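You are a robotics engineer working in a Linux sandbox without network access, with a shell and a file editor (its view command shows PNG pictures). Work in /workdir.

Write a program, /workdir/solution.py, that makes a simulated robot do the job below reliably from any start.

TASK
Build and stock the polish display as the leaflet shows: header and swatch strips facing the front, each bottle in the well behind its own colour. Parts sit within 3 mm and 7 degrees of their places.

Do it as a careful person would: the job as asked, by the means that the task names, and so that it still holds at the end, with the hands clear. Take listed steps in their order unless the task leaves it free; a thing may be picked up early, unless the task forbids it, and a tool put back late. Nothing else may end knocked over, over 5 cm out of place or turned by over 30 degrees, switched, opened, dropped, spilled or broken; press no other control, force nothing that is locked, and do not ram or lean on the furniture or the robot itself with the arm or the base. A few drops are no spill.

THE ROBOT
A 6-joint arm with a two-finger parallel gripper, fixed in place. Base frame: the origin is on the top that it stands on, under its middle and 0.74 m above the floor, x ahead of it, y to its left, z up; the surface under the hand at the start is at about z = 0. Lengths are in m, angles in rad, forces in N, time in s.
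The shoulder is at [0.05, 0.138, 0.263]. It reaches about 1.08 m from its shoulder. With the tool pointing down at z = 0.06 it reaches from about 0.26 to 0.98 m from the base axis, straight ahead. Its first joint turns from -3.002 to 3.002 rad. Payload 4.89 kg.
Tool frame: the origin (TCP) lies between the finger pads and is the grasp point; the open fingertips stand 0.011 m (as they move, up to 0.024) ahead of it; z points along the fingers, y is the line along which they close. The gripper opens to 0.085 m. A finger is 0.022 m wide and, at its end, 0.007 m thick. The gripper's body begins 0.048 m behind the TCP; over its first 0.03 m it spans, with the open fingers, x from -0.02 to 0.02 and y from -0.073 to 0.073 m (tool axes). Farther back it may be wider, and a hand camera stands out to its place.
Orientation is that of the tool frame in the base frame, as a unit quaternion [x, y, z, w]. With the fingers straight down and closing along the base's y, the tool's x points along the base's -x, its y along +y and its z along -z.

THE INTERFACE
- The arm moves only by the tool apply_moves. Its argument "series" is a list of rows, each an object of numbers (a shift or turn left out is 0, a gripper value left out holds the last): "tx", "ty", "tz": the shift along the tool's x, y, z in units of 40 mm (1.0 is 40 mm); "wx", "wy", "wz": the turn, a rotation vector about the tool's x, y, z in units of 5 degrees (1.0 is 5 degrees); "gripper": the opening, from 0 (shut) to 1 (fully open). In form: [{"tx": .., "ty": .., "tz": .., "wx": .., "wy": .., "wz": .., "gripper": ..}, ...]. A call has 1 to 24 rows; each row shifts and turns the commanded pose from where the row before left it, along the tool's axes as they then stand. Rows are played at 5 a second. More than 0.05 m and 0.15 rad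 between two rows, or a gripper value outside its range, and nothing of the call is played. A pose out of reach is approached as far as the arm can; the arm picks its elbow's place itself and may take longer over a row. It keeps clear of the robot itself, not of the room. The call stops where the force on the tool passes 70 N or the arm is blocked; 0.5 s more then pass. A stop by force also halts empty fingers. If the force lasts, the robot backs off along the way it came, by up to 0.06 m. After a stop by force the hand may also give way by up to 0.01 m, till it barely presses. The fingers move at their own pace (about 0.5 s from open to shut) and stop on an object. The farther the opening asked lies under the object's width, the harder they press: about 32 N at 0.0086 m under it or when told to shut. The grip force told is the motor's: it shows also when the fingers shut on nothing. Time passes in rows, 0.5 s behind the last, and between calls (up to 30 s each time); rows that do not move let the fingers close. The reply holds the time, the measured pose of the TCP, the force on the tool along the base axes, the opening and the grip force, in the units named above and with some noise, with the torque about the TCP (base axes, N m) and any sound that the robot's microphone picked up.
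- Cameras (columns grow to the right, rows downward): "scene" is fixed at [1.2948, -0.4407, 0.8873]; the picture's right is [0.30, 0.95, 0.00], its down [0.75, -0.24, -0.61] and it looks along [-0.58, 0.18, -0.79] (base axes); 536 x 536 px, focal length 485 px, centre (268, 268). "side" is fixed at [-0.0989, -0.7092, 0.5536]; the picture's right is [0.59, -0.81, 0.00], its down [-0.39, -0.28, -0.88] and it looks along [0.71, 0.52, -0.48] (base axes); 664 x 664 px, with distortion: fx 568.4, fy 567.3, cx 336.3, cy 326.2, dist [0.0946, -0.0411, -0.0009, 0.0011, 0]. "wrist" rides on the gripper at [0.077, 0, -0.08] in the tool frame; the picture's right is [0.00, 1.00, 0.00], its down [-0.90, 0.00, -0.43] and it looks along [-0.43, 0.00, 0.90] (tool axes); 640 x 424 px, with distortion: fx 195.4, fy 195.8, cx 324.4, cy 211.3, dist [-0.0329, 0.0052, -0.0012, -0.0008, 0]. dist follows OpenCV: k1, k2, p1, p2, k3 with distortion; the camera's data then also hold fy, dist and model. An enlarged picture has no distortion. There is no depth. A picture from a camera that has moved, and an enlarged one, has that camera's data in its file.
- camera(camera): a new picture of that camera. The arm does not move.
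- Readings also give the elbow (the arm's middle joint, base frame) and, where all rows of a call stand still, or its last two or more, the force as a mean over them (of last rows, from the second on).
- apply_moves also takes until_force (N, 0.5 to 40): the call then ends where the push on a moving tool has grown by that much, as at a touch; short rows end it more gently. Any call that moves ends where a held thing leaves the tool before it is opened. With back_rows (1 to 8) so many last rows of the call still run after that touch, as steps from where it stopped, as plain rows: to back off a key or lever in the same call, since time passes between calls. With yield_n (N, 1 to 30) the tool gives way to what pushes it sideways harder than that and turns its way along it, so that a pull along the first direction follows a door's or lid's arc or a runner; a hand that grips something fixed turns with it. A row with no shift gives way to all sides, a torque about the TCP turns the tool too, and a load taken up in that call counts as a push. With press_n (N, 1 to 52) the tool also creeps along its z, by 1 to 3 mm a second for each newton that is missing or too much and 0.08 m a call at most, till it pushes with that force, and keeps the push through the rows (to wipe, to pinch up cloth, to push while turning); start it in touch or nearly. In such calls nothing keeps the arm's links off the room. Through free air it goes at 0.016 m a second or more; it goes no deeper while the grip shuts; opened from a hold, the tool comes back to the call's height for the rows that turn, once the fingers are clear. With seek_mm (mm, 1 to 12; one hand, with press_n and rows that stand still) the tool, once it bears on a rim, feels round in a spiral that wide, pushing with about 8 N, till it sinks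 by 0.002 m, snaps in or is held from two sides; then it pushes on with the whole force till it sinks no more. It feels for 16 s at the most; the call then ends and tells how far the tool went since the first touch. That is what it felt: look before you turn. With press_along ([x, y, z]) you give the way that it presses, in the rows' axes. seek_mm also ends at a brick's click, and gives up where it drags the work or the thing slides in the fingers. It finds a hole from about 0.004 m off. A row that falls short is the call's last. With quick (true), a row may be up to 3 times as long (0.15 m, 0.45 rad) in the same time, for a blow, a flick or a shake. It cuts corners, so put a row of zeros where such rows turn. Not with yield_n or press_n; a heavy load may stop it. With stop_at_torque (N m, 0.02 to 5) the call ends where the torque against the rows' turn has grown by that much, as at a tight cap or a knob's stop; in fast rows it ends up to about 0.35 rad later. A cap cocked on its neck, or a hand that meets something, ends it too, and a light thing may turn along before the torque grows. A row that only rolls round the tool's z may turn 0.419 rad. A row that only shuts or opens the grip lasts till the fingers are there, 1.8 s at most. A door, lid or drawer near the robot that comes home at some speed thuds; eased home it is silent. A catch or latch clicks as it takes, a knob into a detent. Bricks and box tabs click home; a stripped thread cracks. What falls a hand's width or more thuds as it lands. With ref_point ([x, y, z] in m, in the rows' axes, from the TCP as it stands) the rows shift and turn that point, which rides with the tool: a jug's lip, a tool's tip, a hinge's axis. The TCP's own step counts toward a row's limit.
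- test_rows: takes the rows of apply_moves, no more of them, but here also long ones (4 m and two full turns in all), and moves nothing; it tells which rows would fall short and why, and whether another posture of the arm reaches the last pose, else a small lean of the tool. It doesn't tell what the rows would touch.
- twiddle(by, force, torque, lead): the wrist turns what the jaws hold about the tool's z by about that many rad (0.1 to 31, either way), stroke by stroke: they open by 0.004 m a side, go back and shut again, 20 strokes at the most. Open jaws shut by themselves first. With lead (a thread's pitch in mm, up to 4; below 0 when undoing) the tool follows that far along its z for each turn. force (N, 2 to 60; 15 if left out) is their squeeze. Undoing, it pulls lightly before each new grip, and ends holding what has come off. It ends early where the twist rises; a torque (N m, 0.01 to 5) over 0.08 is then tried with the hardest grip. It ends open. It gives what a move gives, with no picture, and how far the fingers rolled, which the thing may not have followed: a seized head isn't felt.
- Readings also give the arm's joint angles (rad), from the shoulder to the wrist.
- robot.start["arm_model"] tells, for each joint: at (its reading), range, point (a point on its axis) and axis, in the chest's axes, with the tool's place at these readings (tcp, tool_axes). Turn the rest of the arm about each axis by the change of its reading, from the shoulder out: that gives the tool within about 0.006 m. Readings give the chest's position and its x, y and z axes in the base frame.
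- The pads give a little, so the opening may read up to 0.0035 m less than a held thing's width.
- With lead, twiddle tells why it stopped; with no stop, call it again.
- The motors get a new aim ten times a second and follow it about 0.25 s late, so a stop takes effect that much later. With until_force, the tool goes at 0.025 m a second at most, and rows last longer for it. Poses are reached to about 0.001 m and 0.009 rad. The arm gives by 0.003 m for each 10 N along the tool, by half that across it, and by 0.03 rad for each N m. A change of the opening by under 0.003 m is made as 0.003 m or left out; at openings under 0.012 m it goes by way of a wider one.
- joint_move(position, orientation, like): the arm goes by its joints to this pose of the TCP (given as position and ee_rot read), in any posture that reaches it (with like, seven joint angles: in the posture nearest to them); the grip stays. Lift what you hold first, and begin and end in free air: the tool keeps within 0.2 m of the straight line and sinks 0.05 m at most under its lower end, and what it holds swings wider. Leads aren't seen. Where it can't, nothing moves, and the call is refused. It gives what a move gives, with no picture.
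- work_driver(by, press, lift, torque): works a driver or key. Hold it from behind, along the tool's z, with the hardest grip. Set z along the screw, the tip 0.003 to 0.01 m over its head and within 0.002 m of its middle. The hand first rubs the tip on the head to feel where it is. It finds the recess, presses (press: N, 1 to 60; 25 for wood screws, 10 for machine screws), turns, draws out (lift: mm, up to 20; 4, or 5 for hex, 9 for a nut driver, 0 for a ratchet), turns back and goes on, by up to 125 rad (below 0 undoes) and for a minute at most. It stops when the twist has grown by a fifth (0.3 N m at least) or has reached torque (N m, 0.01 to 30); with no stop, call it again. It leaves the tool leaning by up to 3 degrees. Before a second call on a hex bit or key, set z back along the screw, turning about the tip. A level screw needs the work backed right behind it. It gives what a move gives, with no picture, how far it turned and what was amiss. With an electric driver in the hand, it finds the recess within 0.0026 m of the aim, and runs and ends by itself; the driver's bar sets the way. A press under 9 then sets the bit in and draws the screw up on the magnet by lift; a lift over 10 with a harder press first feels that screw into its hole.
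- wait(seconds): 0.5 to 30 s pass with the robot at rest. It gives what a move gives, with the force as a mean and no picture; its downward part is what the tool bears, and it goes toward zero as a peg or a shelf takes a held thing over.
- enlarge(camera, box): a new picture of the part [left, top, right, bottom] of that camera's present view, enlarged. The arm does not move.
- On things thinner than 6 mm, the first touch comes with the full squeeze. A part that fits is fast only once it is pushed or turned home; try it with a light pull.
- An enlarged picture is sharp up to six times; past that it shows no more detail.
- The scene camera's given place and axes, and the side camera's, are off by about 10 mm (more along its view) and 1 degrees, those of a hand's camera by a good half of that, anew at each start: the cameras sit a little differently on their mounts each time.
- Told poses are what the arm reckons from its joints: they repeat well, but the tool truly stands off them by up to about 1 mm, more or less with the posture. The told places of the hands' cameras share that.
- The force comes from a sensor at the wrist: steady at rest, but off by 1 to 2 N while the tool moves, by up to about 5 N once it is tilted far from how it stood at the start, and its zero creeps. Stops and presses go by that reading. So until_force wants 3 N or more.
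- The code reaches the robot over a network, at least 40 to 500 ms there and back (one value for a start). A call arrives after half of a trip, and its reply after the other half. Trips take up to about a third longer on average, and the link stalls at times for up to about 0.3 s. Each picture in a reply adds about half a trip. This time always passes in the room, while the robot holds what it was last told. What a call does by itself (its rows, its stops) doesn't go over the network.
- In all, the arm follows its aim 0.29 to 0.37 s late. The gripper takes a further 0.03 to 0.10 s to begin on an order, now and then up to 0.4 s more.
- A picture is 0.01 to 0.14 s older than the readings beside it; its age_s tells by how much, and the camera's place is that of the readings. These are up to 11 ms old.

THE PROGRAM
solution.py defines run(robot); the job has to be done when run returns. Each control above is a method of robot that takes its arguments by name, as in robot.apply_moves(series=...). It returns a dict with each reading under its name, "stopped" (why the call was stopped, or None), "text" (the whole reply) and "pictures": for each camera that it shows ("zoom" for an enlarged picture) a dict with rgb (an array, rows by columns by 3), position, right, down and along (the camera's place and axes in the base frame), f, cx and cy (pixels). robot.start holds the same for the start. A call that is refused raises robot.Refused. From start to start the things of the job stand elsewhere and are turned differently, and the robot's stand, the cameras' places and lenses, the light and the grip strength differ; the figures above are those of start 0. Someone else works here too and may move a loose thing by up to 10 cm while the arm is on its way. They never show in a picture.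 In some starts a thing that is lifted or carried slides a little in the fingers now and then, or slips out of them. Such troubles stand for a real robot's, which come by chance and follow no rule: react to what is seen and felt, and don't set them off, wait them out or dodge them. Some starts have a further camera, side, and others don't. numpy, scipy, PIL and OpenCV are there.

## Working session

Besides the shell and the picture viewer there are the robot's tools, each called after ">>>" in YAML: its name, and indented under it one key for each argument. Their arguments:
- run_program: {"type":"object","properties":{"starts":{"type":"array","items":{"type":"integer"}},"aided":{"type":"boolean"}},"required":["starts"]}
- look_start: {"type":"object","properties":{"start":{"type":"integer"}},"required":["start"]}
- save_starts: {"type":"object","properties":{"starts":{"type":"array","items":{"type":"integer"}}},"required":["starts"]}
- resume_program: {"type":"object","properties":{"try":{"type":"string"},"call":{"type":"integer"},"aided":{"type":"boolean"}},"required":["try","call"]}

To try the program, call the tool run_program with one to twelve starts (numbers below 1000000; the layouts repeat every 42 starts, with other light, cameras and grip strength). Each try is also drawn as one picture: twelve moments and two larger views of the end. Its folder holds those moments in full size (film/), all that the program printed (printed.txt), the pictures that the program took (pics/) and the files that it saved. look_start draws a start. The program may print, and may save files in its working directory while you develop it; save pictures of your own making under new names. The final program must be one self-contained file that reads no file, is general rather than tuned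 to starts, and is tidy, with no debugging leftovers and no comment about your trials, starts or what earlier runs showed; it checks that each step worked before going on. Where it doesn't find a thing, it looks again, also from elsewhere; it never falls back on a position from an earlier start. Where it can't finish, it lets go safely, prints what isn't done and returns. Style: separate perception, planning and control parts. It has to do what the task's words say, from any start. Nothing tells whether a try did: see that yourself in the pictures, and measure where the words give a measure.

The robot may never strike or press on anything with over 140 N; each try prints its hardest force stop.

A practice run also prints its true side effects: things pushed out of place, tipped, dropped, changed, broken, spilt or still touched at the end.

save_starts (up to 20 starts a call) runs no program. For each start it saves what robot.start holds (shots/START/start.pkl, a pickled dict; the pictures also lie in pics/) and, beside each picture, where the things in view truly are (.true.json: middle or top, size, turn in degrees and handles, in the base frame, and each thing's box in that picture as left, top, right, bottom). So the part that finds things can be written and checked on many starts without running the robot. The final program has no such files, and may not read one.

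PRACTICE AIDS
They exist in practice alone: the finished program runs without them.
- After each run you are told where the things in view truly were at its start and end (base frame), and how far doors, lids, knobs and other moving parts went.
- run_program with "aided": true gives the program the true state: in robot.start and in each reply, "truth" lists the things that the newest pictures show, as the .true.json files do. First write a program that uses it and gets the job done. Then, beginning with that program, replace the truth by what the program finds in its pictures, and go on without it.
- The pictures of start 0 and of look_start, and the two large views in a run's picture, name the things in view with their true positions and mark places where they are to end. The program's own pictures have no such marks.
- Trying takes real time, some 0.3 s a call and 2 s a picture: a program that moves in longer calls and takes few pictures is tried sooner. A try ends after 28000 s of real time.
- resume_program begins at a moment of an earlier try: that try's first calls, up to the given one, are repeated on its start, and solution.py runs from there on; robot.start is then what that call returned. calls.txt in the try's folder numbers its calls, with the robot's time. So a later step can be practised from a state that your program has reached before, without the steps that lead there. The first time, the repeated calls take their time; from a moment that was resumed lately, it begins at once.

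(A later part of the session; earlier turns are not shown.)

>>> run_program:
  starts: [1,2,4,5,6,7,8,33]
  aided: true

```text
start 1: the program ran to its end; ended at 1057 s after 749 calls; force stops 0; side effects: none; picture: runs/018_start1/film.png
truly, at the start (base frame, m): display base middle [0.573, -0.257, 0.01], turned -1.0 degrees; stepped side middle [0.882, -0.258, 0.061], turned -3.0 degrees; display tier middle [0.941, -0.481, 0.023], turned 12.0 degrees; stepped side middle [0.978, -0.317, 0.061], turned -3.0 degrees; display tier middle [0.924, -0.381, 0.023], turned -3.0 degrees; header panel middle [0.935, -0.209, 0.065], turned -3.0 degrees; red lacquer bottle middle [0.173, -0.24, 0.042], turned 10.0 degrees; pink lacquer bottle middle [0.327, -0.214, 0.042], turned 10.0 degrees; orange lacquer bottle middle [0.287, -0.44, 0.042], turned 10.0 degrees; yellow lacquer bottle middle [0.197, -0.382, 0.042], turned 10.0 degrees; cream swatch strip middle [0.573, -0.41, 0.017], turned 4.0 degrees; purple lacquer bottle middle [0.363, -0.427, 0.042], turned 10.0 degrees; blue lacquer bottle middle [0.274, -0.369, 0.042], turned 10.0 degrees; teal lacquer bottle middle [0.185, -0.311, 0.042], turned 10.0 degrees; green lacquer bottle middle [0.262, -0.298, 0.042], turned 10.0 degrees; silver swatch strip middle [0.578, -0.478, 0.017], turned 4.0 degrees
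truly, at the end (base frame, m): display base middle [0.573, -0.257, 0.01], turned -1.0 degrees; stepped side middle [0.462, -0.228, 0.063], turned 89.0 degrees; display tier middle [0.574, -0.211, 0.097], turned -1.0 degrees; stepped side middle [0.686, -0.231, 0.063], turned 89.0 degrees; display tier middle [0.574, -0.268, 0.062], turned -1.0 degrees; header panel middle [0.574, -0.173, 0.149], turned -1.0 degrees; red lacquer bottle middle [0.5, -0.315, 0.048], turned 9.0 degrees; pink lacquer bottle middle [0.548, -0.316, 0.048], turned -21.0 degrees; orange lacquer bottle middle [0.597, -0.317, 0.048], turned -6.0 degrees; yellow lacquer bottle middle [0.645, -0.318, 0.048], turned 9.0 degrees; cream swatch strip middle [0.572, -0.342, 0.025], turned -1.0 degrees; purple lacquer bottle middle [0.501, -0.26, 0.097], turned -6.0 degrees; blue lacquer bottle middle [0.55, -0.261, 0.097], turned -2.0 degrees; teal lacquer bottle middle [0.597, -0.262, 0.097], turned 8.0 degrees; green lacquer bottle middle [0.645, -0.262, 0.097], turned -7.0 degrees; silver swatch strip middle [0.573, -0.287, 0.074], turned -1.0 degrees
right side: it is not in the fingers
header: it does not sit right
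The display is built and stocked.

start 2: the program ran to its end; ended at 1185 s after 710 calls; force stops 0; side effects: none; picture: runs/018_start2/film.png
truly, at the start (base frame, m): display base middle [0.652, -0.196, 0.01], turned 2.0 degrees; stepped side middle [0.908, -0.219, 0.061], turned 5.0 degrees; display tier middle [0.975, -0.417, 0.023], turned 5.0 degrees; stepped side middle [1.012, -0.264, 0.061], turned 5.0 degrees; display tier middle [0.968, -0.335, 0.023], turned 5.0 degrees; header panel middle [0.953, -0.162, 0.065], turned 5.0 degrees; red lacquer bottle middle [0.207, -0.168, 0.042], turned 8.0 degrees; pink lacquer bottle middle [0.381, -0.144, 0.042], turned -15.0 degrees; orange lacquer bottle middle [0.312, -0.372, 0.042], turned 8.0 degrees; yellow lacquer bottle middle [0.226, -0.311, 0.042], turned 8.0 degrees; cream swatch strip middle [0.654, -0.353, 0.017], turned 1.0 degrees; purple lacquer bottle middle [0.39, -0.362, 0.042], turned 8.0 degrees; blue lacquer bottle middle [0.303, -0.3, 0.042], turned 8.0 degrees; teal lacquer bottle middle [0.216, -0.239, 0.042], turned 8.0 degrees; green lacquer bottle middle [0.294, -0.229, 0.042], turned 8.0 degrees; silver swatch strip middle [0.656, -0.421, 0.017], turned 1.0 degrees
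truly, at the end (base frame, m): display base middle [0.652, -0.196, 0.01], turned 2.0 degrees; stepped side middle [0.54, -0.172, 0.063], turned 92.0 degrees; display tier middle [0.652, -0.151, 0.097], turned 2.0 degrees; stepped side middle [0.764, -0.165, 0.063], turned 92.0 degrees; display tier middle [0.654, -0.206, 0.062], turned 2.0 degrees; header panel middle [0.651, -0.111, 0.149], turned 2.0 degrees; red lacquer bottle middle [0.582, -0.258, 0.048], turned -20.0 degrees; pink lacquer bottle middle [0.63, -0.255, 0.048], turned -59.0 degrees; orange lacquer bottle middle [0.679, -0.255, 0.048], turned -7.0 degrees; yellow lacquer bottle middle [0.727, -0.252, 0.048], turned -4.0 degrees; cream swatch strip middle [0.655, -0.281, 0.025], turned 2.0 degrees; purple lacquer bottle middle [0.582, -0.203, 0.097], turned -21.0 degrees; blue lacquer bottle middle [0.63, -0.201, 0.097], turned -6.0 degrees; teal lacquer bottle middle [0.677, -0.198, 0.097], turned 175.0 degrees; green lacquer bottle middle [0.726, -0.197, 0.097], turned -21.0 degrees; silver swatch strip middle [0.654, -0.226, 0.074], turned 2.0 degrees
header: it does not sit right
The display is built and stocked.

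start 4: the program ran to its end; ended at 985 s after 707 calls; force stops 0; side effects: none; picture: runs/018_start4/film.png
truly, at the start (base frame, m): display base middle [0.623, -0.196, 0.01], turned -3.0 degrees; stepped side middle [0.915, -0.219, 0.061], turned -3.0 degrees; display tier middle [0.956, -0.424, 0.023], turned -3.0 degrees; stepped side middle [1.012, -0.276, 0.061], turned -3.0 degrees; display tier middle [0.926, -0.331, 0.023], turned -7.0 degrees; header panel middle [0.967, -0.168, 0.065], turned -3.0 degrees; red lacquer bottle middle [0.201, -0.166, 0.042], turned 1.0 degrees; pink lacquer bottle middle [0.368, -0.169, 0.042], turned 59.0 degrees; orange lacquer bottle middle [0.282, -0.381, 0.042], turned 1.0 degrees; yellow lacquer bottle middle [0.203, -0.31, 0.042], turned 1.0 degrees; cream swatch strip middle [0.617, -0.35, 0.017], turned -8.0 degrees; purple lacquer bottle middle [0.36, -0.38, 0.042], turned 1.0 degrees; blue lacquer bottle middle [0.281, -0.309, 0.042], turned 1.0 degrees; teal lacquer bottle middle [0.202, -0.238, 0.042], turned 1.0 degrees; green lacquer bottle middle [0.28, -0.237, 0.042], turned 1.0 degrees; silver swatch strip middle [0.607, -0.417, 0.017], turned -8.0 degrees
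truly, at the end (base frame, m): display base middle [0.623, -0.196, 0.01], turned -3.0 degrees; stepped side middle [0.513, -0.162, 0.063], turned 87.0 degrees; display tier middle [0.627, -0.151, 0.097], turned -3.0 degrees; stepped side middle [0.737, -0.174, 0.063], turned 87.0 degrees; display tier middle [0.624, -0.206, 0.062], turned -3.0 degrees; header panel middle [0.629, -0.112, 0.149], turned -3.0 degrees; red lacquer bottle middle [0.549, -0.251, 0.048], turned -33.0 degrees; pink lacquer bottle middle [0.595, -0.254, 0.048], turned 11.0 degrees; orange lacquer bottle middle [0.644, -0.257, 0.048], turned -21.0 degrees; yellow lacquer bottle middle [0.692, -0.259, 0.048], turned -3.0 degrees; cream swatch strip middle [0.619, -0.281, 0.025], turned -3.0 degrees; purple lacquer bottle middle [0.552, -0.196, 0.097], turned -18.0 degrees; blue lacquer bottle middle [0.601, -0.198, 0.097], turned 162.0 degrees; teal lacquer bottle middle [0.647, -0.2, 0.097], turned -21.0 degrees; green lacquer bottle middle [0.696, -0.203, 0.097], turned -32.0 degrees; silver swatch strip middle [0.623, -0.226, 0.074], turned -3.0 degrees
right side: it is not in the fingers
The display is built and stocked.

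start 5: the program ran to its end; ended at 511 s after 364 calls; force stops 0; side effects: none; picture: runs/018_start5/film.png
truly, at the start (base frame, m): display base middle [0.629, -0.175, 0.01], turned -2.0 degrees; stepped side middle [0.9, -0.158, 0.061], turned -7.0 degrees; display tier middle [0.929, -0.376, 0.023], turned -1.0 degrees; stepped side middle [0.992, -0.224, 0.061], turned -7.0 degrees; display tier middle [0.934, -0.284, 0.023], turned -7.0 degrees; header panel middle [0.956, -0.112, 0.065], turned -7.0 degrees; red lacquer bottle middle [0.248, -0.123, 0.042], turned -8.0 degrees; pink lacquer bottle middle [0.402, -0.143, 0.042], turned -8.0 degrees; orange lacquer bottle middle [0.296, -0.347, 0.042], turned -8.0 degrees; yellow lacquer bottle middle [0.229, -0.265, 0.042], turned -8.0 degrees; cream swatch strip middle [0.64, -0.309, 0.017], turned 0.0 degrees; purple lacquer bottle middle [0.374, -0.358, 0.042], turned -8.0 degrees; blue lacquer bottle middle [0.306, -0.276, 0.042], turned -8.0 degrees; teal lacquer bottle middle [0.238, -0.194, 0.042], turned -8.0 degrees; green lacquer bottle middle [0.315, -0.204, 0.042], turned -8.0 degrees; silver swatch strip middle [0.64, -0.377, 0.017], turned 0.0 degrees
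truly, at the end (base frame, m): display base middle [0.629, -0.175, 0.01], turned -2.0 degrees; stepped side middle [0.518, -0.145, 0.063], turned 89.0 degrees; display tier middle [0.631, -0.13, 0.097], turned -2.0 degrees; stepped side middle [0.742, -0.15, 0.063], turned 89.0 degrees; display tier middle [0.629, -0.185, 0.062], turned -2.0 degrees; header panel middle [0.956, -0.112, 0.065], turned -7.0 degrees; red lacquer bottle middle [0.248, -0.123, 0.042], turned -8.0 degrees; pink lacquer bottle middle [0.402, -0.143, 0.042], turned -8.0 degrees; orange lacquer bottle middle [0.296, -0.347, 0.042], turned -8.0 degrees; yellow lacquer bottle middle [0.229, -0.265, 0.042], turned -8.0 degrees; cream swatch strip middle [0.627, -0.25, 0.022], turned -1.0 degrees; purple lacquer bottle middle [0.374, -0.358, 0.042], turned -8.0 degrees; blue lacquer bottle middle [0.306, -0.276, 0.042], turned -8.0 degrees; teal lacquer bottle middle [0.238, -0.194, 0.042], turned -8.0 degrees; green lacquer bottle middle [0.315, -0.204, 0.042], turned -8.0 degrees; silver swatch strip middle [0.64, -0.377, 0.017], turned 0.0 degrees
bottom strip: it is not in the fingers
Stopped: strict
Not done: bottom strip

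start 6: the program ran to its end; ended at 1539 s after 940 calls; force stops 0; side effects: none; picture: runs/018_start6/film.png
truly, at the start (base frame, m): display base middle [0.65, -0.201, 0.01], turned -4.0 degrees; stepped side middle [0.898, -0.213, 0.061], turned 6.0 degrees; display tier middle [0.97, -0.409, 0.023], turned 6.0 degrees; stepped side middle [1.003, -0.254, 0.061], turned 6.0 degrees; display tier middle [0.96, -0.326, 0.023], turned 6.0 degrees; header panel middle [0.942, -0.154, 0.065], turned 6.0 degrees; red lacquer bottle middle [0.211, -0.178, 0.042], turned 3.0 degrees; pink lacquer bottle middle [0.366, -0.169, 0.042], turned 3.0 degrees; orange lacquer bottle middle [0.301, -0.389, 0.042], turned 3.0 degrees; yellow lacquer bottle middle [0.219, -0.322, 0.042], turned 3.0 degrees; cream swatch strip middle [0.589, -0.359, 0.017], turned 1.0 degrees; purple lacquer bottle middle [0.379, -0.385, 0.042], turned 3.0 degrees; blue lacquer bottle middle [0.297, -0.317, 0.042], turned 3.0 degrees; teal lacquer bottle middle [0.215, -0.25, 0.042], turned 3.0 degrees; green lacquer bottle middle [0.293, -0.246, 0.042], turned 3.0 degrees; silver swatch strip middle [0.59, -0.427, 0.017], turned 1.0 degrees
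truly, at the end (base frame, m): display base middle [0.65, -0.201, 0.01], turned -5.0 degrees; stepped side middle [0.541, -0.163, 0.063], turned 85.0 degrees; display tier middle [0.654, -0.154, 0.097], turned -5.0 degrees; stepped side middle [0.765, -0.182, 0.063], turned 85.0 degrees; display tier middle [0.65, -0.21, 0.062], turned -5.0 degrees; header panel middle [0.942, -0.166, 0.064], turned 6.0 degrees; red lacquer bottle middle [0.574, -0.254, 0.048], turned -31.0 degrees; pink lacquer bottle middle [0.623, -0.258, 0.048], turned -47.0 degrees; orange lacquer bottle middle [0.67, -0.262, 0.048], turned -18.0 degrees; yellow lacquer bottle middle [0.718, -0.265, 0.048], turned -16.0 degrees; cream swatch strip middle [0.644, -0.285, 0.025], turned -4.0 degrees; purple lacquer bottle middle [0.579, -0.198, 0.097], turned -31.0 degrees; blue lacquer bottle middle [0.627, -0.201, 0.097], turned 163.0 degrees; teal lacquer bottle middle [0.675, -0.205, 0.097], turned -16.0 degrees; green lacquer bottle middle [0.722, -0.209, 0.097], turned 148.0 degrees; silver swatch strip middle [0.649, -0.23, 0.074], turned -5.0 degrees
middle tier: it was moved
header: it does not go in
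header: it was moved
header: it does not go in
header: it does not go in
Stopped: strict
Not done: header

start 7: the program ran to its end; ended at 1168 s after 811 calls; force stops 0; side effects: none; picture: runs/018_start7/film.png
truly, at the start (base frame, m): display base middle [0.693, -0.161, 0.01], turned 8.0 degrees; stepped side middle [0.937, -0.17, 0.061], turned 4.0 degrees; display tier middle [1.002, -0.369, 0.023], turned 4.0 degrees; stepped side middle [1.041, -0.216, 0.061], turned 4.0 degrees; display tier middle [0.996, -0.286, 0.023], turned 4.0 degrees; header panel middle [0.983, -0.114, 0.065], turned 4.0 degrees; red lacquer bottle middle [0.266, -0.114, 0.042], turned -9.0 degrees; pink lacquer bottle middle [0.42, -0.139, 0.042], turned -9.0 degrees; orange lacquer bottle middle [0.309, -0.34, 0.042], turned -9.0 degrees; yellow lacquer bottle middle [0.243, -0.256, 0.042], turned -9.0 degrees; cream swatch strip middle [0.69, -0.309, 0.017], turned 0.0 degrees; purple lacquer bottle middle [0.386, -0.352, 0.042], turned -9.0 degrees; blue lacquer bottle middle [0.32, -0.268, 0.042], turned -9.0 degrees; teal lacquer bottle middle [0.255, -0.185, 0.042], turned -9.0 degrees; green lacquer bottle middle [0.332, -0.197, 0.042], turned -9.0 degrees; silver swatch strip middle [0.69, -0.377, 0.017], turned 0.0 degrees
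truly, at the end (base frame, m): display base middle [0.693, -0.161, 0.01], turned 9.0 degrees; stepped side middle [0.578, -0.15, 0.063], turned 99.0 degrees; display tier middle [0.686, -0.116, 0.097], turned 9.0 degrees; stepped side middle [0.8, -0.116, 0.063], turned 98.0 degrees; display tier middle [0.695, -0.171, 0.062], turned 9.0 degrees; header panel middle [0.682, -0.077, 0.149], turned 9.0 degrees; red lacquer bottle middle [0.63, -0.23, 0.048], turned -45.0 degrees; pink lacquer bottle middle [0.678, -0.223, 0.048], turned -45.0 degrees; orange lacquer bottle middle [0.726, -0.216, 0.048], turned -16.0 degrees; yellow lacquer bottle middle [0.773, -0.209, 0.048], turned -16.0 degrees; cream swatch strip middle [0.706, -0.245, 0.025], turned 9.0 degrees; purple lacquer bottle middle [0.624, -0.174, 0.097], turned -31.0 degrees; blue lacquer bottle middle [0.671, -0.168, 0.097], turned -30.0 degrees; teal lacquer bottle middle [0.719, -0.161, 0.097], turned -31.0 degrees; green lacquer bottle middle [0.764, -0.153, 0.097], turned 148.0 degrees; silver swatch strip middle [0.698, -0.19, 0.074], turned 9.0 degrees
left side: it is not in the fingers
bottom strip: it is not in the fingers
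top strip: it was moved
The display is built and stocked.

start 8: the program ran to its end; ended at 1321 s after 840 calls; force stops 0; side effects: none; picture: runs/018_start8/film.png
truly, at the start (base frame, m): display base middle [0.57, -0.17, 0.01], turned 2.0 degrees; stepped side middle [0.83, -0.159, 0.061], turned 8.0 degrees; display tier middle [0.908, -0.353, 0.023], turned 8.0 degrees; stepped side middle [0.937, -0.198, 0.061], turned 8.0 degrees; display tier middle [0.897, -0.271, 0.023], turned 8.0 degrees; header panel middle [0.872, -0.1, 0.065], turned 8.0 degrees; red lacquer bottle middle [0.192, -0.118, 0.042], turned -3.0 degrees; pink lacquer bottle middle [0.348, -0.126, 0.042], turned -3.0 degrees; orange lacquer bottle middle [0.259, -0.337, 0.042], turned -3.0 degrees; yellow lacquer bottle middle [0.184, -0.261, 0.042], turned -3.0 degrees; cream swatch strip middle [0.604, -0.305, 0.017], turned -1.0 degrees; purple lacquer bottle middle [0.337, -0.341, 0.042], turned -3.0 degrees; blue lacquer bottle middle [0.262, -0.265, 0.042], turned -3.0 degrees; teal lacquer bottle middle [0.188, -0.19, 0.042], turned -3.0 degrees; green lacquer bottle middle [0.266, -0.194, 0.042], turned -3.0 degrees; silver swatch strip middle [0.603, -0.373, 0.017], turned -1.0 degrees
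truly, at the end (base frame, m): display base middle [0.57, -0.17, 0.01], turned 2.0 degrees; stepped side middle [0.457, -0.146, 0.063], turned 92.0 degrees; display tier middle [0.569, -0.125, 0.097], turned 2.0 degrees; stepped side middle [0.681, -0.14, 0.063], turned 92.0 degrees; display tier middle [0.571, -0.181, 0.062], turned 2.0 degrees; header panel middle [0.568, -0.087, 0.149], turned 1.0 degrees; red lacquer bottle middle [0.5, -0.231, 0.048], turned -47.0 degrees; pink lacquer bottle middle [0.549, -0.23, 0.048], turned -46.0 degrees; orange lacquer bottle middle [0.596, -0.229, 0.048], turned -16.0 degrees; yellow lacquer bottle middle [0.644, -0.227, 0.048], turned -16.0 degrees; cream swatch strip middle [0.573, -0.256, 0.025], turned 2.0 degrees; purple lacquer bottle middle [0.499, -0.177, 0.097], turned -16.0 degrees; blue lacquer bottle middle [0.546, -0.174, 0.097], turned 161.0 degrees; teal lacquer bottle middle [0.594, -0.173, 0.097], turned 148.0 degrees; green lacquer bottle middle [0.642, -0.171, 0.097], turned 148.0 degrees; silver swatch strip middle [0.572, -0.2, 0.074], turned 2.0 degrees
bottle 4 of the bottom row: it does not go in
bottle 4 of the top row: it is not in the fingers
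The display is built and stocked.

start 33: the program ran to its end; ended at 932 s after 714 calls; force stops 0; side effects: none; picture: runs/018_start33/film.png
truly, at the start (base frame, m): display base middle [0.691, -0.271, 0.01], turned -180.0 degrees; stepped side middle [0.929, -0.268, 0.061], turned -2.0 degrees; display tier middle [0.97, -0.473, 0.023], turned -2.0 degrees; stepped side middle [1.026, -0.325, 0.061], turned -2.0 degrees; display tier middle [0.974, -0.39, 0.023], turned -2.0 degrees; header panel middle [0.981, -0.217, 0.065], turned -2.0 degrees; red lacquer bottle middle [0.224, -0.225, 0.042], turned 2.0 degrees; pink lacquer bottle middle [0.391, -0.228, 0.042], turned 162.0 degrees; orange lacquer bottle middle [0.308, -0.439, 0.042], turned 2.0 degrees; yellow lacquer bottle middle [0.228, -0.369, 0.042], turned 2.0 degrees; cream swatch strip middle [0.64, -0.408, 0.017], turned 1.0 degrees; purple lacquer bottle middle [0.386, -0.437, 0.042], turned 2.0 degrees; blue lacquer bottle middle [0.306, -0.367, 0.042], turned 2.0 degrees; teal lacquer bottle middle [0.226, -0.297, 0.042], turned 2.0 degrees; green lacquer bottle middle [0.304, -0.295, 0.042], turned 2.0 degrees; silver swatch strip middle [0.642, -0.476, 0.017], turned 1.0 degrees
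truly, at the end (base frame, m): display base middle [0.691, -0.27, 0.01], turned -180.0 degrees; stepped side middle [0.803, -0.298, 0.063], turned -90.0 degrees; display tier middle [0.691, -0.316, 0.097], turned -180.0 degrees; stepped side middle [0.579, -0.299, 0.063], turned -90.0 degrees; display tier middle [0.691, -0.261, 0.062], turned -180.0 degrees; header panel middle [0.691, -0.355, 0.149], turned -180.0 degrees; red lacquer bottle middle [0.762, -0.211, 0.048], turned 162.0 degrees; pink lacquer bottle middle [0.714, -0.211, 0.048], turned -48.0 degrees; orange lacquer bottle middle [0.666, -0.211, 0.048], turned 168.0 degrees; yellow lacquer bottle middle [0.618, -0.211, 0.048], turned -179.0 degrees; cream swatch strip middle [0.69, -0.186, 0.025], turned 180.0 degrees; purple lacquer bottle middle [0.763, -0.267, 0.097], turned 153.0 degrees; blue lacquer bottle middle [0.715, -0.267, 0.097], turned 165.0 degrees; teal lacquer bottle middle [0.666, -0.268, 0.097], turned -13.0 degrees; green lacquer bottle middle [0.619, -0.269, 0.097], turned -14.0 degrees; silver swatch strip middle [0.691, -0.242, 0.074], turned -180.0 degrees
bottom strip: it is not in the fingers
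top strip: it is not in the fingers
The display is built and stocked.
```

```bash
cd /workdir; for d in runs/018*; do echo == $d; grep -E "LOST|SETBACK|TRUTH|found again|touch|seek" $d/log.txt | cut -c1-175 | head -${N:-14}; done; ls -la --time-style=full-iso runs/018*/log.pkl | cut -c40-
```

```text
== runs/018_start1
 175 #38   LOST at (977.3 -318.1 142.0 | -3.5 0.1 -0.1) from (978.3 -317.8 4.2 | -3.5 -0.3 0.1) 0.0 stopped in row 5: the held thing left the tool; the commanded pose is now t
 178 #38 SETBACK right side it is not in the fingers (972.7 -317.4 288.7 | -3.5 -20.1 -180.0) 0.0221
 186 #42   found again (978.7 -318.0 4.3 | -4.1 -0.2 -0.0) 0.51 None None
 991 #223   seek (0.5 0.2 2.1 | 0.4 -0.1 0.2) [-2.4  3.1  7.2] [0.25, -0.37, -0.34]
1013 #231 SETBACK header it does not sit right (566.1 -174.5 268.0 | -0.9 -25.5 -179.8) 0.0201
== runs/018_start2
1131 #222 SETBACK header it does not sit right (641.3 -113.5 263.6 | 1.9 -24.8 -179.9) 0.02
== runs/018_start33
 294 #65   LOST at (641.1 -409.5 34.2 | 1.5 -0.1 1.6) from (640.4 -408.1 4.6 | 1.4 -0.1 1.7) 0.0 stopped in row 4: the held thing left the tool; the commanded pose is now the 
 297 #65 SETBACK bottom strip it is not in the fingers (635.8 -410.4 123.4 | 1.2 -10.1 -178.4) 0.016
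 304 #69   found again (640.3 -408.4 4.3 | 1.5 -0.1 2.8) 0.61 [-0.68 -0.73 -0.86] [-0.71 -0.76 -0.9 ]
 400 #88   LOST at (643.8 -439.0 129.4 | 5.9 -0.2 1.3) from (641.1 -442.6 4.6 | 1.4 -0.1 1.2) 0.0 stopped in row 7: the held thing left the tool; the commanded pose is now the
 403 #88 SETBACK top strip it is not in the fingers (637.8 -440.0 218.6 | 5.6 -10.2 -178.8) 0.016
 410 #92   found again (640.7 -442.6 4.5 | 1.4 -0.1 1.0) 0.64 [-0.63 -0.82 -1.47] [-0.88 -1.05 -1.64]
== runs/018_start4
 175 #38   LOST at (1012.8 -275.1 33.5 | -2.6 -0.1 -0.0) from (1012.7 -276.0 3.3 | -2.7 -0.1 -0.1) 0.0 stopped in row 4: the held thing left the tool; the commanded pose is no
 178 #38 SETBACK right side it is not in the fingers (1006.4 -274.8 180.5 | -2.6 -25.0 180.0) 0.022
 182 #38     TRUTH tilt stepped side [1.012, -0.287, 0.06] -3.0 12
 186 #42   found again (1012.7 -273.3 4.3 | -2.5 -0.2 13.1) 0.56 None None
== runs/018_start5
 298 #69   LOST at (626.0 -259.4 41.9 | -1.2 0.1 -0.4) from (640.1 -309.1 4.3 | 0.0 -0.1 0.4) 0.0 stopped in row 4: the held thing left the tool; the commanded pose is now the
 301 #69 SETBACK bottom strip it is not in the fingers (621.4 -259.0 131.6 | -1.1 -9.6 179.6) 0.016
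 305 #69     TRUTH tilt cream swatch strip [0.627, -0.25, 0.022] -1.0 90
== runs/018_start6
 205 #47 SETBACK middle tier it was moved (955.7 -326.4 75.2 | 6.4 -14.7 180.0) 0.0612
 214 #51   found again (968.1 -273.1 16.3 | 5.4 0.0 -0.2) 0.59 None None
1003 #227   seek (-0.2 0.1 2.0 | 0.4 -0.2 0.2) [-0.4  1.8  5.5] [-0.16, 0.27, -0.22]
1037 #231   seek (-0.2 0.1 2.1 | 0.3 -0.1 -0.0) [-0.2  1.1  4.9] [-0.14, 0.04, 0.0]
1071 #235   seek (-0.6 -0.9 2.2 | 0.4 -0.0 -0.3) [-0.6  2.   5.5] [-0.19, -0.3, -0.11]
1105 #239   seek (1.7 0.2 2.2 | 0.7 -0.6 0.3) [-0.2  2.4  5.2] [0.03, 0.11, -0.25]
1108 #239 SETBACK header it does not go in (646.8 -116.3 262.0 | -4.7 -24.2 179.8) 0.004
1132 #239     TRUTH tilt header panel [0.943, -0.166, 0.064] 6.0 12
1132 #240 SETBACK header it was moved (932.5 -155.5 173.8 | 6.4 -20.6 -179.8) 0.02
1140 #244   found again (941.8 -152.4 4.9 | 6.3 -0.1 12.4) 0.48 None None
1209 #253   seek (-0.4 -0.1 2.1 | 0.1 -0.0 -0.0) [-0.6  0.7  5.6] [-0.27, 0.18, -0.06]
1243 #257   seek (0.7 -0.4 2.0 | -0.6 -0.4 -0.1) [-0.1  1.3  5. ] [-0.14, -0.01, 0.39]
1277 #261   seek (0.4 0.5 2.2 | -0.2 -0.2 -0.0) [-0.4  0.   4.7] [-0.28, -0.01, 0.31]
1311 #265   seek (1.4 -0.6 2.4 | -0.1 -0.4 -0.0) [-1.7  1.9  5. ] [-0.17, -0.09, 0.26]
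== runs/018_start7
 136 #29   LOST at (937.4 -171.3 34.2 | 4.0 -0.1 -0.3) from (937.6 -171.0 3.7 | 4.2 -0.1 -0.1) 0.0 stopped in row 4: the held thing left the tool; the commanded pose is now th
 139 #29 SETBACK left side it is not in the fingers (939.6 -170.7 179.5 | 4.0 -5.0 179.7) 0.022
 143 #29     TRUTH tilt stepped side [0.939, -0.171, 0.067] 4.0 5
 173 #37   found again (935.1 -171.3 9.7 | 4.1 4.6 0.0) 0.52 None None
 352 #74   LOST at (705.2 -248.0 41.5 | 7.8 0.1 -0.0) from (690.3 -309.6 3.7 | -0.0 -0.0 -0.0) 0.0 stopped in row 4: the held thing left the tool; the commanded pose is now th
 355 #74 SETBACK bottom strip it is not in the fingers (700.7 -248.4 131.4 | 7.8 -10.2 -179.9) 0.016
 378 #80   found again (693.0 -297.6 9.9 | 1.5 -0.1 0.8) 0.68 [-0.61 -0.66 -0.8 ] [-0.77 -0.82 -0.96]
 451 #99 SETBACK top strip it was moved (686.0 -342.6 78.4 | 0.0 -10.4 178.7) 0.016
 527 #119   found again (690.8 -346.1 1.7 | -0.2 -0.0 11.4) 0.51 [-1.2  -1.29 -1.56] [-0.94 -1.11 -1.7 ]
== runs/018_start8
 701 #153 SETBACK bottle 4 of the bottom row it does not go in (645.2 -230.9 172.9 | 91.8 -6.2 -179.6) 0.0168
1170 #238   LOST at (344.2 -198.2 32.8 | 135.3 -0.3 -0.2) from (343.7 -197.8 2.7 | 135.1 -0.3 0.0) 0.0 stopped in row 4: the held thing left the tool; the commanded pose is no
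1174 #238 SETBACK bottle 4 of the top row it is not in the fingers (347.5 -201.2 156.9 | 135.3 -10.5 179.8) 0.032
1184 #242   found again (346.1 -198.3 4.0 | -0.2 -0.0 -0.0) 0.61 [-1.45 -1.44 -1.41] [-1.5  -1.49 -1.46]
1308 #260   seek (-0.2 -0.2 1.5 | -0.5 -0.1 0.1) [-0.7 -0.2  4.8] [0.01, -0.14, 0.18]
1-01 11:41:14.998409305 +0000 runs/018_start1/log.pkl
1-01 11:41:51.474410844 +0000 runs/018_start2/log.pkl
1-01 11:38:02.890401203 +0000 runs/018_start33/log.pkl
1-01 11:39:15.898404282 +0000 runs/018_start4/log.pkl
1-01 11:27:08.810938349 +0000 runs/018_start5/log.pkl
1-01 11:57:52.154451364 +0000 runs/018_start6/log.pkl
1-01 11:41:47.658410683 +0000 runs/018_start7/log.pkl
1-01 11:45:50.378420921 +0000 runs/018_start8/log.pkl
```

```bash
cd /workdir && for s in 1 2 4 6 7 8 33; do echo == $s; awk '/pick header/{f=1} f' runs/018_start$s/log.txt | grep -vE "confirm|pick|TRUTH" | cut -c1-125 | head -24; done
```

```text
== 1
 946 #217   display (0.3 0.1 -0.1 | 0.0 0.0 0.0) 0.61
 946 #219   in hand (-0.5 -0.2 -0.5 | 0.0 0.2 0.1) 0.62
 946 #219     truth header [ 0.4   0.51 -0.5 ] yaw -0.0 tilt 1
 946 #219   play side (-0.9 -0.6 -0.3 | 0.1 -0.2 -0.0) 0.47
 946 #219   play side (0.1 0.1 0.1 | 0.0 -0.2 -0.0) 0.58
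 957 #219   down (0.6 -0.2 2.1 | -0.1 -0.2 0.1) [-2.3  1.1  0.9] [0.03, -0.38, -0.01] stopped in row 21:
 963 #221   display (-0.1 -0.1 -0.1 | -0.0 0.0 0.0) 0.59
 963 #223   in hand (0.0 0.2 0.1 | 0.0 0.0 0.1) 0.61
 963 #223     truth header [0.41 0.66 0.32] yaw -0.1 tilt 0
 963 #223   play side (-1.2 -0.6 -0.3 | 0.1 -0.2 -0.0) 0.4
 963 #223   play side (0.2 0.1 0.0 | 0.0 -0.2 -0.1) 0.54
 974 #223   down (0.7 0.5 2.3 | 0.0 -0.3 0.4) [-2.   0.7  0.9] [0.03, -0.2, -0.08] stopped in row 21:
 991 #223   seek (0.5 0.2 2.1 | 0.4 -0.1 0.2) [-2.4  3.1  7.2] [0.25, -0.37, -0.34]
 997 #225   display (-0.1 -0.1 -0.0 | 0.1 -0.0 0.0) 0.6
 997 #227   in hand (0.1 -0.3 -0.3 | -0.1 -0.1 -0.1) 0.62
 997 #227     truth header [-0.26  0.47 -0.16] yaw -0.1 tilt 0
 997 #227   play side (-0.9 -0.6 -0.3 | 0.1 -0.2 -0.0) 0.55
 997 #227   play side (0.1 0.1 0.0 | -0.0 -0.2 -0.1) 0.54
1008 #227   down (1.7 -0.1 1.7 | -0.2 -0.3 0.1) [-2.3  0.1  0.5] [0.02, -0.37, 0.03] stopped in row 21:
1013 #229   display (-0.3 -0.0 -0.0 | 0.0 -0.0 0.0) 0.56
1013 #231   seated (0.1 -1.0 3.5 | 0.0 -0.2 -1.1) 0.45 [3.97 3.49 1.09]
1013 #231     truth header [ 1.47  1.8  -1.48] yaw -0.1 tilt 3
1013 #231 SETBACK header it does not sit right (566.1 -174.5 268.0 | -0.9 -25.5 -179.8) 0.0201
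1036 #234   display (-0.1 0.1 0.1 | -0.0 -0.0 -0.0) 0.58
== 2
1113 #216   display (0.8 -0.5 0.0 | 0.1 0.0 -0.0) 0.46
1113 #218   in hand (0.2 -0.4 -0.3 | 0.1 -0.1 0.0) 0.63
1113 #218     truth header [-0.45  0.48  0.  ] yaw -0.3 tilt 0
1113 #218   play side (-0.2 -0.5 -0.2 | 0.0 -0.1 -0.1) 0.58
1113 #218   play side (0.2 -0.2 0.1 | 0.1 -0.1 -0.0) 0.35
1125 #218   down (0.8 -0.3 1.9 | 0.0 -0.2 -0.0) [-0.5  0.2  8.8] [0.24, 0.15, 0.04] 
1131 #220   display (-0.4 0.1 0.0 | -0.1 0.0 -0.0) 0.44
1131 #222   seated (3.5 -1.5 5.0 | 0.5 0.0 -1.0) 0.44 [5.13 6.15 1.13]
1131 #222     truth header [-3.2   2.18 -2.61] yaw -0.4 tilt 2
1131 #222 SETBACK header it does not sit right (641.3 -113.5 263.6 | 1.9 -24.8 -179.9) 0.02
1159 #225   display (-0.8 0.3 0.0 | 0.0 -0.0 0.0) 0.45
1159 #227   in hand (-3.2 0.1 -3.2 | 0.1 -0.2 0.0) 0.61
1159 #227     truth header [ 0.52 -0.03  0.57] yaw -0.1 tilt 0
1159 #227   play side (-0.1 -0.5 -0.2 | 0.1 -0.1 -0.1) 0.45
1159 #227   play side (0.2 -0.2 0.1 | 0.1 -0.1 -0.0) 0.0
1172 #227   down (0.5 -0.4 1.7 | 0.1 -0.1 -0.0) [-0.5  0.8  1.2] [-0.08, -0.12, 0.03] stopped in row 21:
1177 #229   display (-0.1 0.1 -0.0 | -0.0 -0.0 0.0) 0.46
1177 #231   seated (0.7 0.3 2.0 | 0.1 -0.1 -0.7) 0.63 [2.28 2.29 0.72]
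1177 #231     truth header [0.74 0.23 0.37] yaw -0.0 tilt 1
1185 #231 END []
== 4
 964 #221   display (0.4 0.4 0.0 | 0.1 0.0 0.0) 0.61
 964 #223   in hand (-0.6 -0.1 0.2 | -0.1 0.3 -0.1) 0.65
 964 #223     truth header [-0.33 -0.99 -0.17] yaw 0.4 tilt 1
 964 #223   play side (-0.4 -0.3 -0.3 | 0.2 -0.3 -0.0) 0.63
 964 #223   play side (0.9 0.3 -0.3 | 0.0 -0.2 -0.1) 0.52
 975 #223   down (0.5 -0.0 1.8 | -0.1 0.1 0.3) [ 0.3 -1.   0.1] [0.21, 0.14, 0.03] stopped in row 21:
 980 #225   display (0.1 -0.4 0.0 | -0.1 0.0 0.0) 0.58
 980 #227   seated (0.2 0.6 1.9 | 0.3 -0.0 0.1) 0.67 [1.98 1.96 0.36]
 980 #227     truth header [-0.03 -0.64 -0.18] yaw -0.0 tilt 0
 985 #227 END []
== 6
 958 #221   display (0.1 0.0 0.0 | -0.0 0.0 -0.0) 0.58
 958 #223   in hand (-0.4 0.1 -0.3 | 0.1 -0.0 -0.0) 0.65
 958 #223     truth header [ 0.68 -0.33 -0.49] yaw 0.2 tilt 1
 958 #223   play side (0.6 -0.5 -0.4 | 0.1 -0.1 -0.2) 0.53
 958 #223   play side (0.0 -0.3 0.1 | -0.2 -0.1 -0.3) 0.43
 968 #223   down (1.3 -0.8 2.5 | -0.1 -0.3 -0.3) [-0.8  1.5 -0.3] [-0.18, -0.04, -0.06] stopped in row 21:
 975 #225   display (0.1 0.1 -0.0 | -0.1 0.0 -0.0) 0.59
 975 #227   in hand (0.0 0.1 -0.0 | -0.1 -0.0 0.0) 0.65
 975 #227     truth header [ 0.25 -0.57 -0.33] yaw -0.2 tilt 0
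 975 #227   play side (0.6 -0.5 -0.4 | 0.1 -0.1 -0.2) 0.0
 975 #227   play side (-0.6 -0.4 0.1 | -0.2 -0.1 -0.3) 0.49
 985 #227   down (0.9 -0.3 2.4 | -0.1 -0.3 0.1) [-0.6  0.6 -0.2] [-0.2, -0.19, 0.09] stopped in row 21:
1003 #227   seek (-0.2 0.1 2.0 | 0.4 -0.2 0.2) [-0.4  1.8  5.5] [-0.16, 0.27, -0.22]
1009 #229   display (-0.1 0.2 0.0 | 0.0 -0.0 -0.0) 0.57
1009 #231   in hand (-0.1 -0.2 0.3 | -0.0 -0.0 -0.1) 0.66
1009 #231     truth header [-0.04 -0.77 -0.2 ] yaw -0.1 tilt 0
1009 #231   play side (0.6 -0.5 -0.4 | 0.1 -0.1 -0.2) 0.0
1009 #231   play side (-0.9 -0.4 0.1 | -0.3 -0.1 -0.3) 0.46
1019 #231   down (0.7 -0.4 2.6 | 0.0 -0.2 -0.3) [-0.2  1.2 -1.6] [-0.17, -0.1, -0.04] stopped in row 21:
1037 #231   seek (-0.2 0.1 2.1 | 0.3 -0.1 -0.0) [-0.2  1.1  4.9] [-0.14, 0.04, 0.0]
1043 #233   display (-0.2 0.2 0.0 | 0.0 -0.0 -0.0) 0.55
1043 #235   in hand (-0.1 0.5 0.2 | 0.1 -0.1 0.2) 0.64
1043 #235     truth header [ 0.24 -0.93  0.14] yaw 0.1 tilt 0
1043 #235   play side (0.8 -0.5 -0.4 | 0.1 -0.1 -0.2) 0.1
== 7
1129 #249   display (-0.1 -0.1 -0.0 | 0.1 0.0 0.0) 0.5
1129 #251   in hand (-2.5 0.1 -4.6 | -0.1 -0.2 -0.1) 0.57
1129 #251     truth header [-0.68 -0.02 -0.46] yaw -0.0 tilt 0
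1129 #251   play side (0.1 -0.4 -0.2 | 0.1 -0.1 -0.1) 0.0
1129 #251   play side (1.5 -0.2 -0.2 | -0.1 -0.2 0.1) 0.5
1140 #251   down (1.1 0.5 2.0 | 0.1 -0.2 0.2) [ 1.7 -0.2  2.2] [0.06, 0.06, 0.02] stopped in row 21:
1146 #253   display (0.4 0.0 0.0 | -0.1 -0.0 0.0) 0.51
1146 #255   in hand (-0.1 -0.0 -0.2 | 0.0 0.0 0.0) 0.59
1146 #255     truth header [-0.57  0.17 -0.4 ] yaw 0.1 tilt 0
1146 #255   play side (0.6 -0.4 -0.2 | 0.1 -0.1 -0.1) 0.49
1146 #255   play side (1.5 -0.1 -0.2 | -0.1 -0.2 0.0) 0.48
1157 #255   down (0.3 -0.5 1.9 | 0.1 -0.1 -0.2) [ 1.4 -0.4  1.6] [0.01, 0.05, 0.02] stopped in row 21:
1162 #257   display (-0.3 -0.0 -0.0 | 0.1 -0.0 0.0) 0.51
1162 #259   seated (1.0 0.7 1.8 | 0.3 0.0 -0.3) 0.57 [1.78 2.26 0.44]
1162 #259     truth header [-0.04  0.67  0.03] yaw 0.2 tilt 0
1168 #259 END []
== 8
1261 #254   display (0.2 0.0 0.0 | 0.0 -0.0 -0.0) 0.58
1261 #256   in hand (-0.3 0.0 0.3 | -0.0 0.0 -0.0) 0.64
1261 #256     truth header [-0.01  0.17 -0.04] yaw 0.1 tilt 0
1261 #256   play side (-0.2 -0.2 -0.3 | -0.1 -0.1 -0.1) 0.0
1261 #256   play side (0.4 0.3 0.3 | 0.0 -0.3 -0.0) 0.51
1272 #256   down (1.0 -0.6 2.3 | 0.1 -0.2 0.0) [-0.9  0.2  1.2] [0.08, -0.04, -0.04] stopped in row 21:
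1279 #258   display (-0.2 -0.3 0.0 | -0.0 -0.0 -0.0) 0.56
1279 #260   in hand (0.1 -0.2 -0.1 | 0.1 0.1 0.0) 0.64
1279 #260     truth header [ 0.38  0.6  -0.28] yaw 0.2 tilt 1
1279 #260   play side (0.1 -0.0 -0.3 | -0.0 -0.1 -0.1) 0.49
1279 #260   play side (0.5 0.4 0.3 | 0.0 -0.3 -0.1) 0.47
1291 #260   down (1.0 0.2 2.3 | 0.2 -0.3 0.2) [-0.5  0.   1. ] [0.02, -0.1, -0.03] stopped in row 21:
1308 #260   seek (-0.2 -0.2 1.5 | -0.5 -0.1 0.1) [-0.7 -0.2  4.8] [0.01, -0.14, 0.18]
1314 #262   display (-0.2 0.2 -0.0 | -0.0 -0.0 -0.0) 0.56
1314 #264   seated (-0.7 0.1 2.4 | -0.2 -0.2 0.2) 0.68 [2.88 2.56 0.34]
1314 #264     truth header [ 0.6  -0.29 -0.53] yaw -0.4 tilt 0
1321 #264 END []
== 33
 914 #214   display (0.3 -0.9 0.1 | 0.0 -0.0 0.0) 0.53
 914 #216   in hand (-0.5 0.3 -0.3 | -0.0 0.3 0.2) 0.58
 914 #216     truth header [ 0.15 -0.53 -0.35] yaw -0.2 tilt 0
 914 #216   play side (-0.4 0.0 0.1 | -0.1 0.1 0.1) 0.32
 914 #216   play side (0.9 0.5 -0.3 | -0.1 0.1 -0.0) 0.46
 923 #216   down (-0.5 1.0 1.5 | 0.0 -0.1 0.0) [ 0.  -2.2 -2.3] [-0.05, 0.07, -0.21] stopped in row 21:
 927 #218   display (-0.0 0.4 0.1 | -0.1 -0.0 0.0) 0.55
 927 #220   seated (-1.0 1.2 1.4 | 0.2 0.0 -0.0) 0.63 [1.46 2.11 0.23]
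 927 #220     truth header [ 0.3  -0.02 -0.16] yaw -0.4 tilt 0
 932 #220 END []
```

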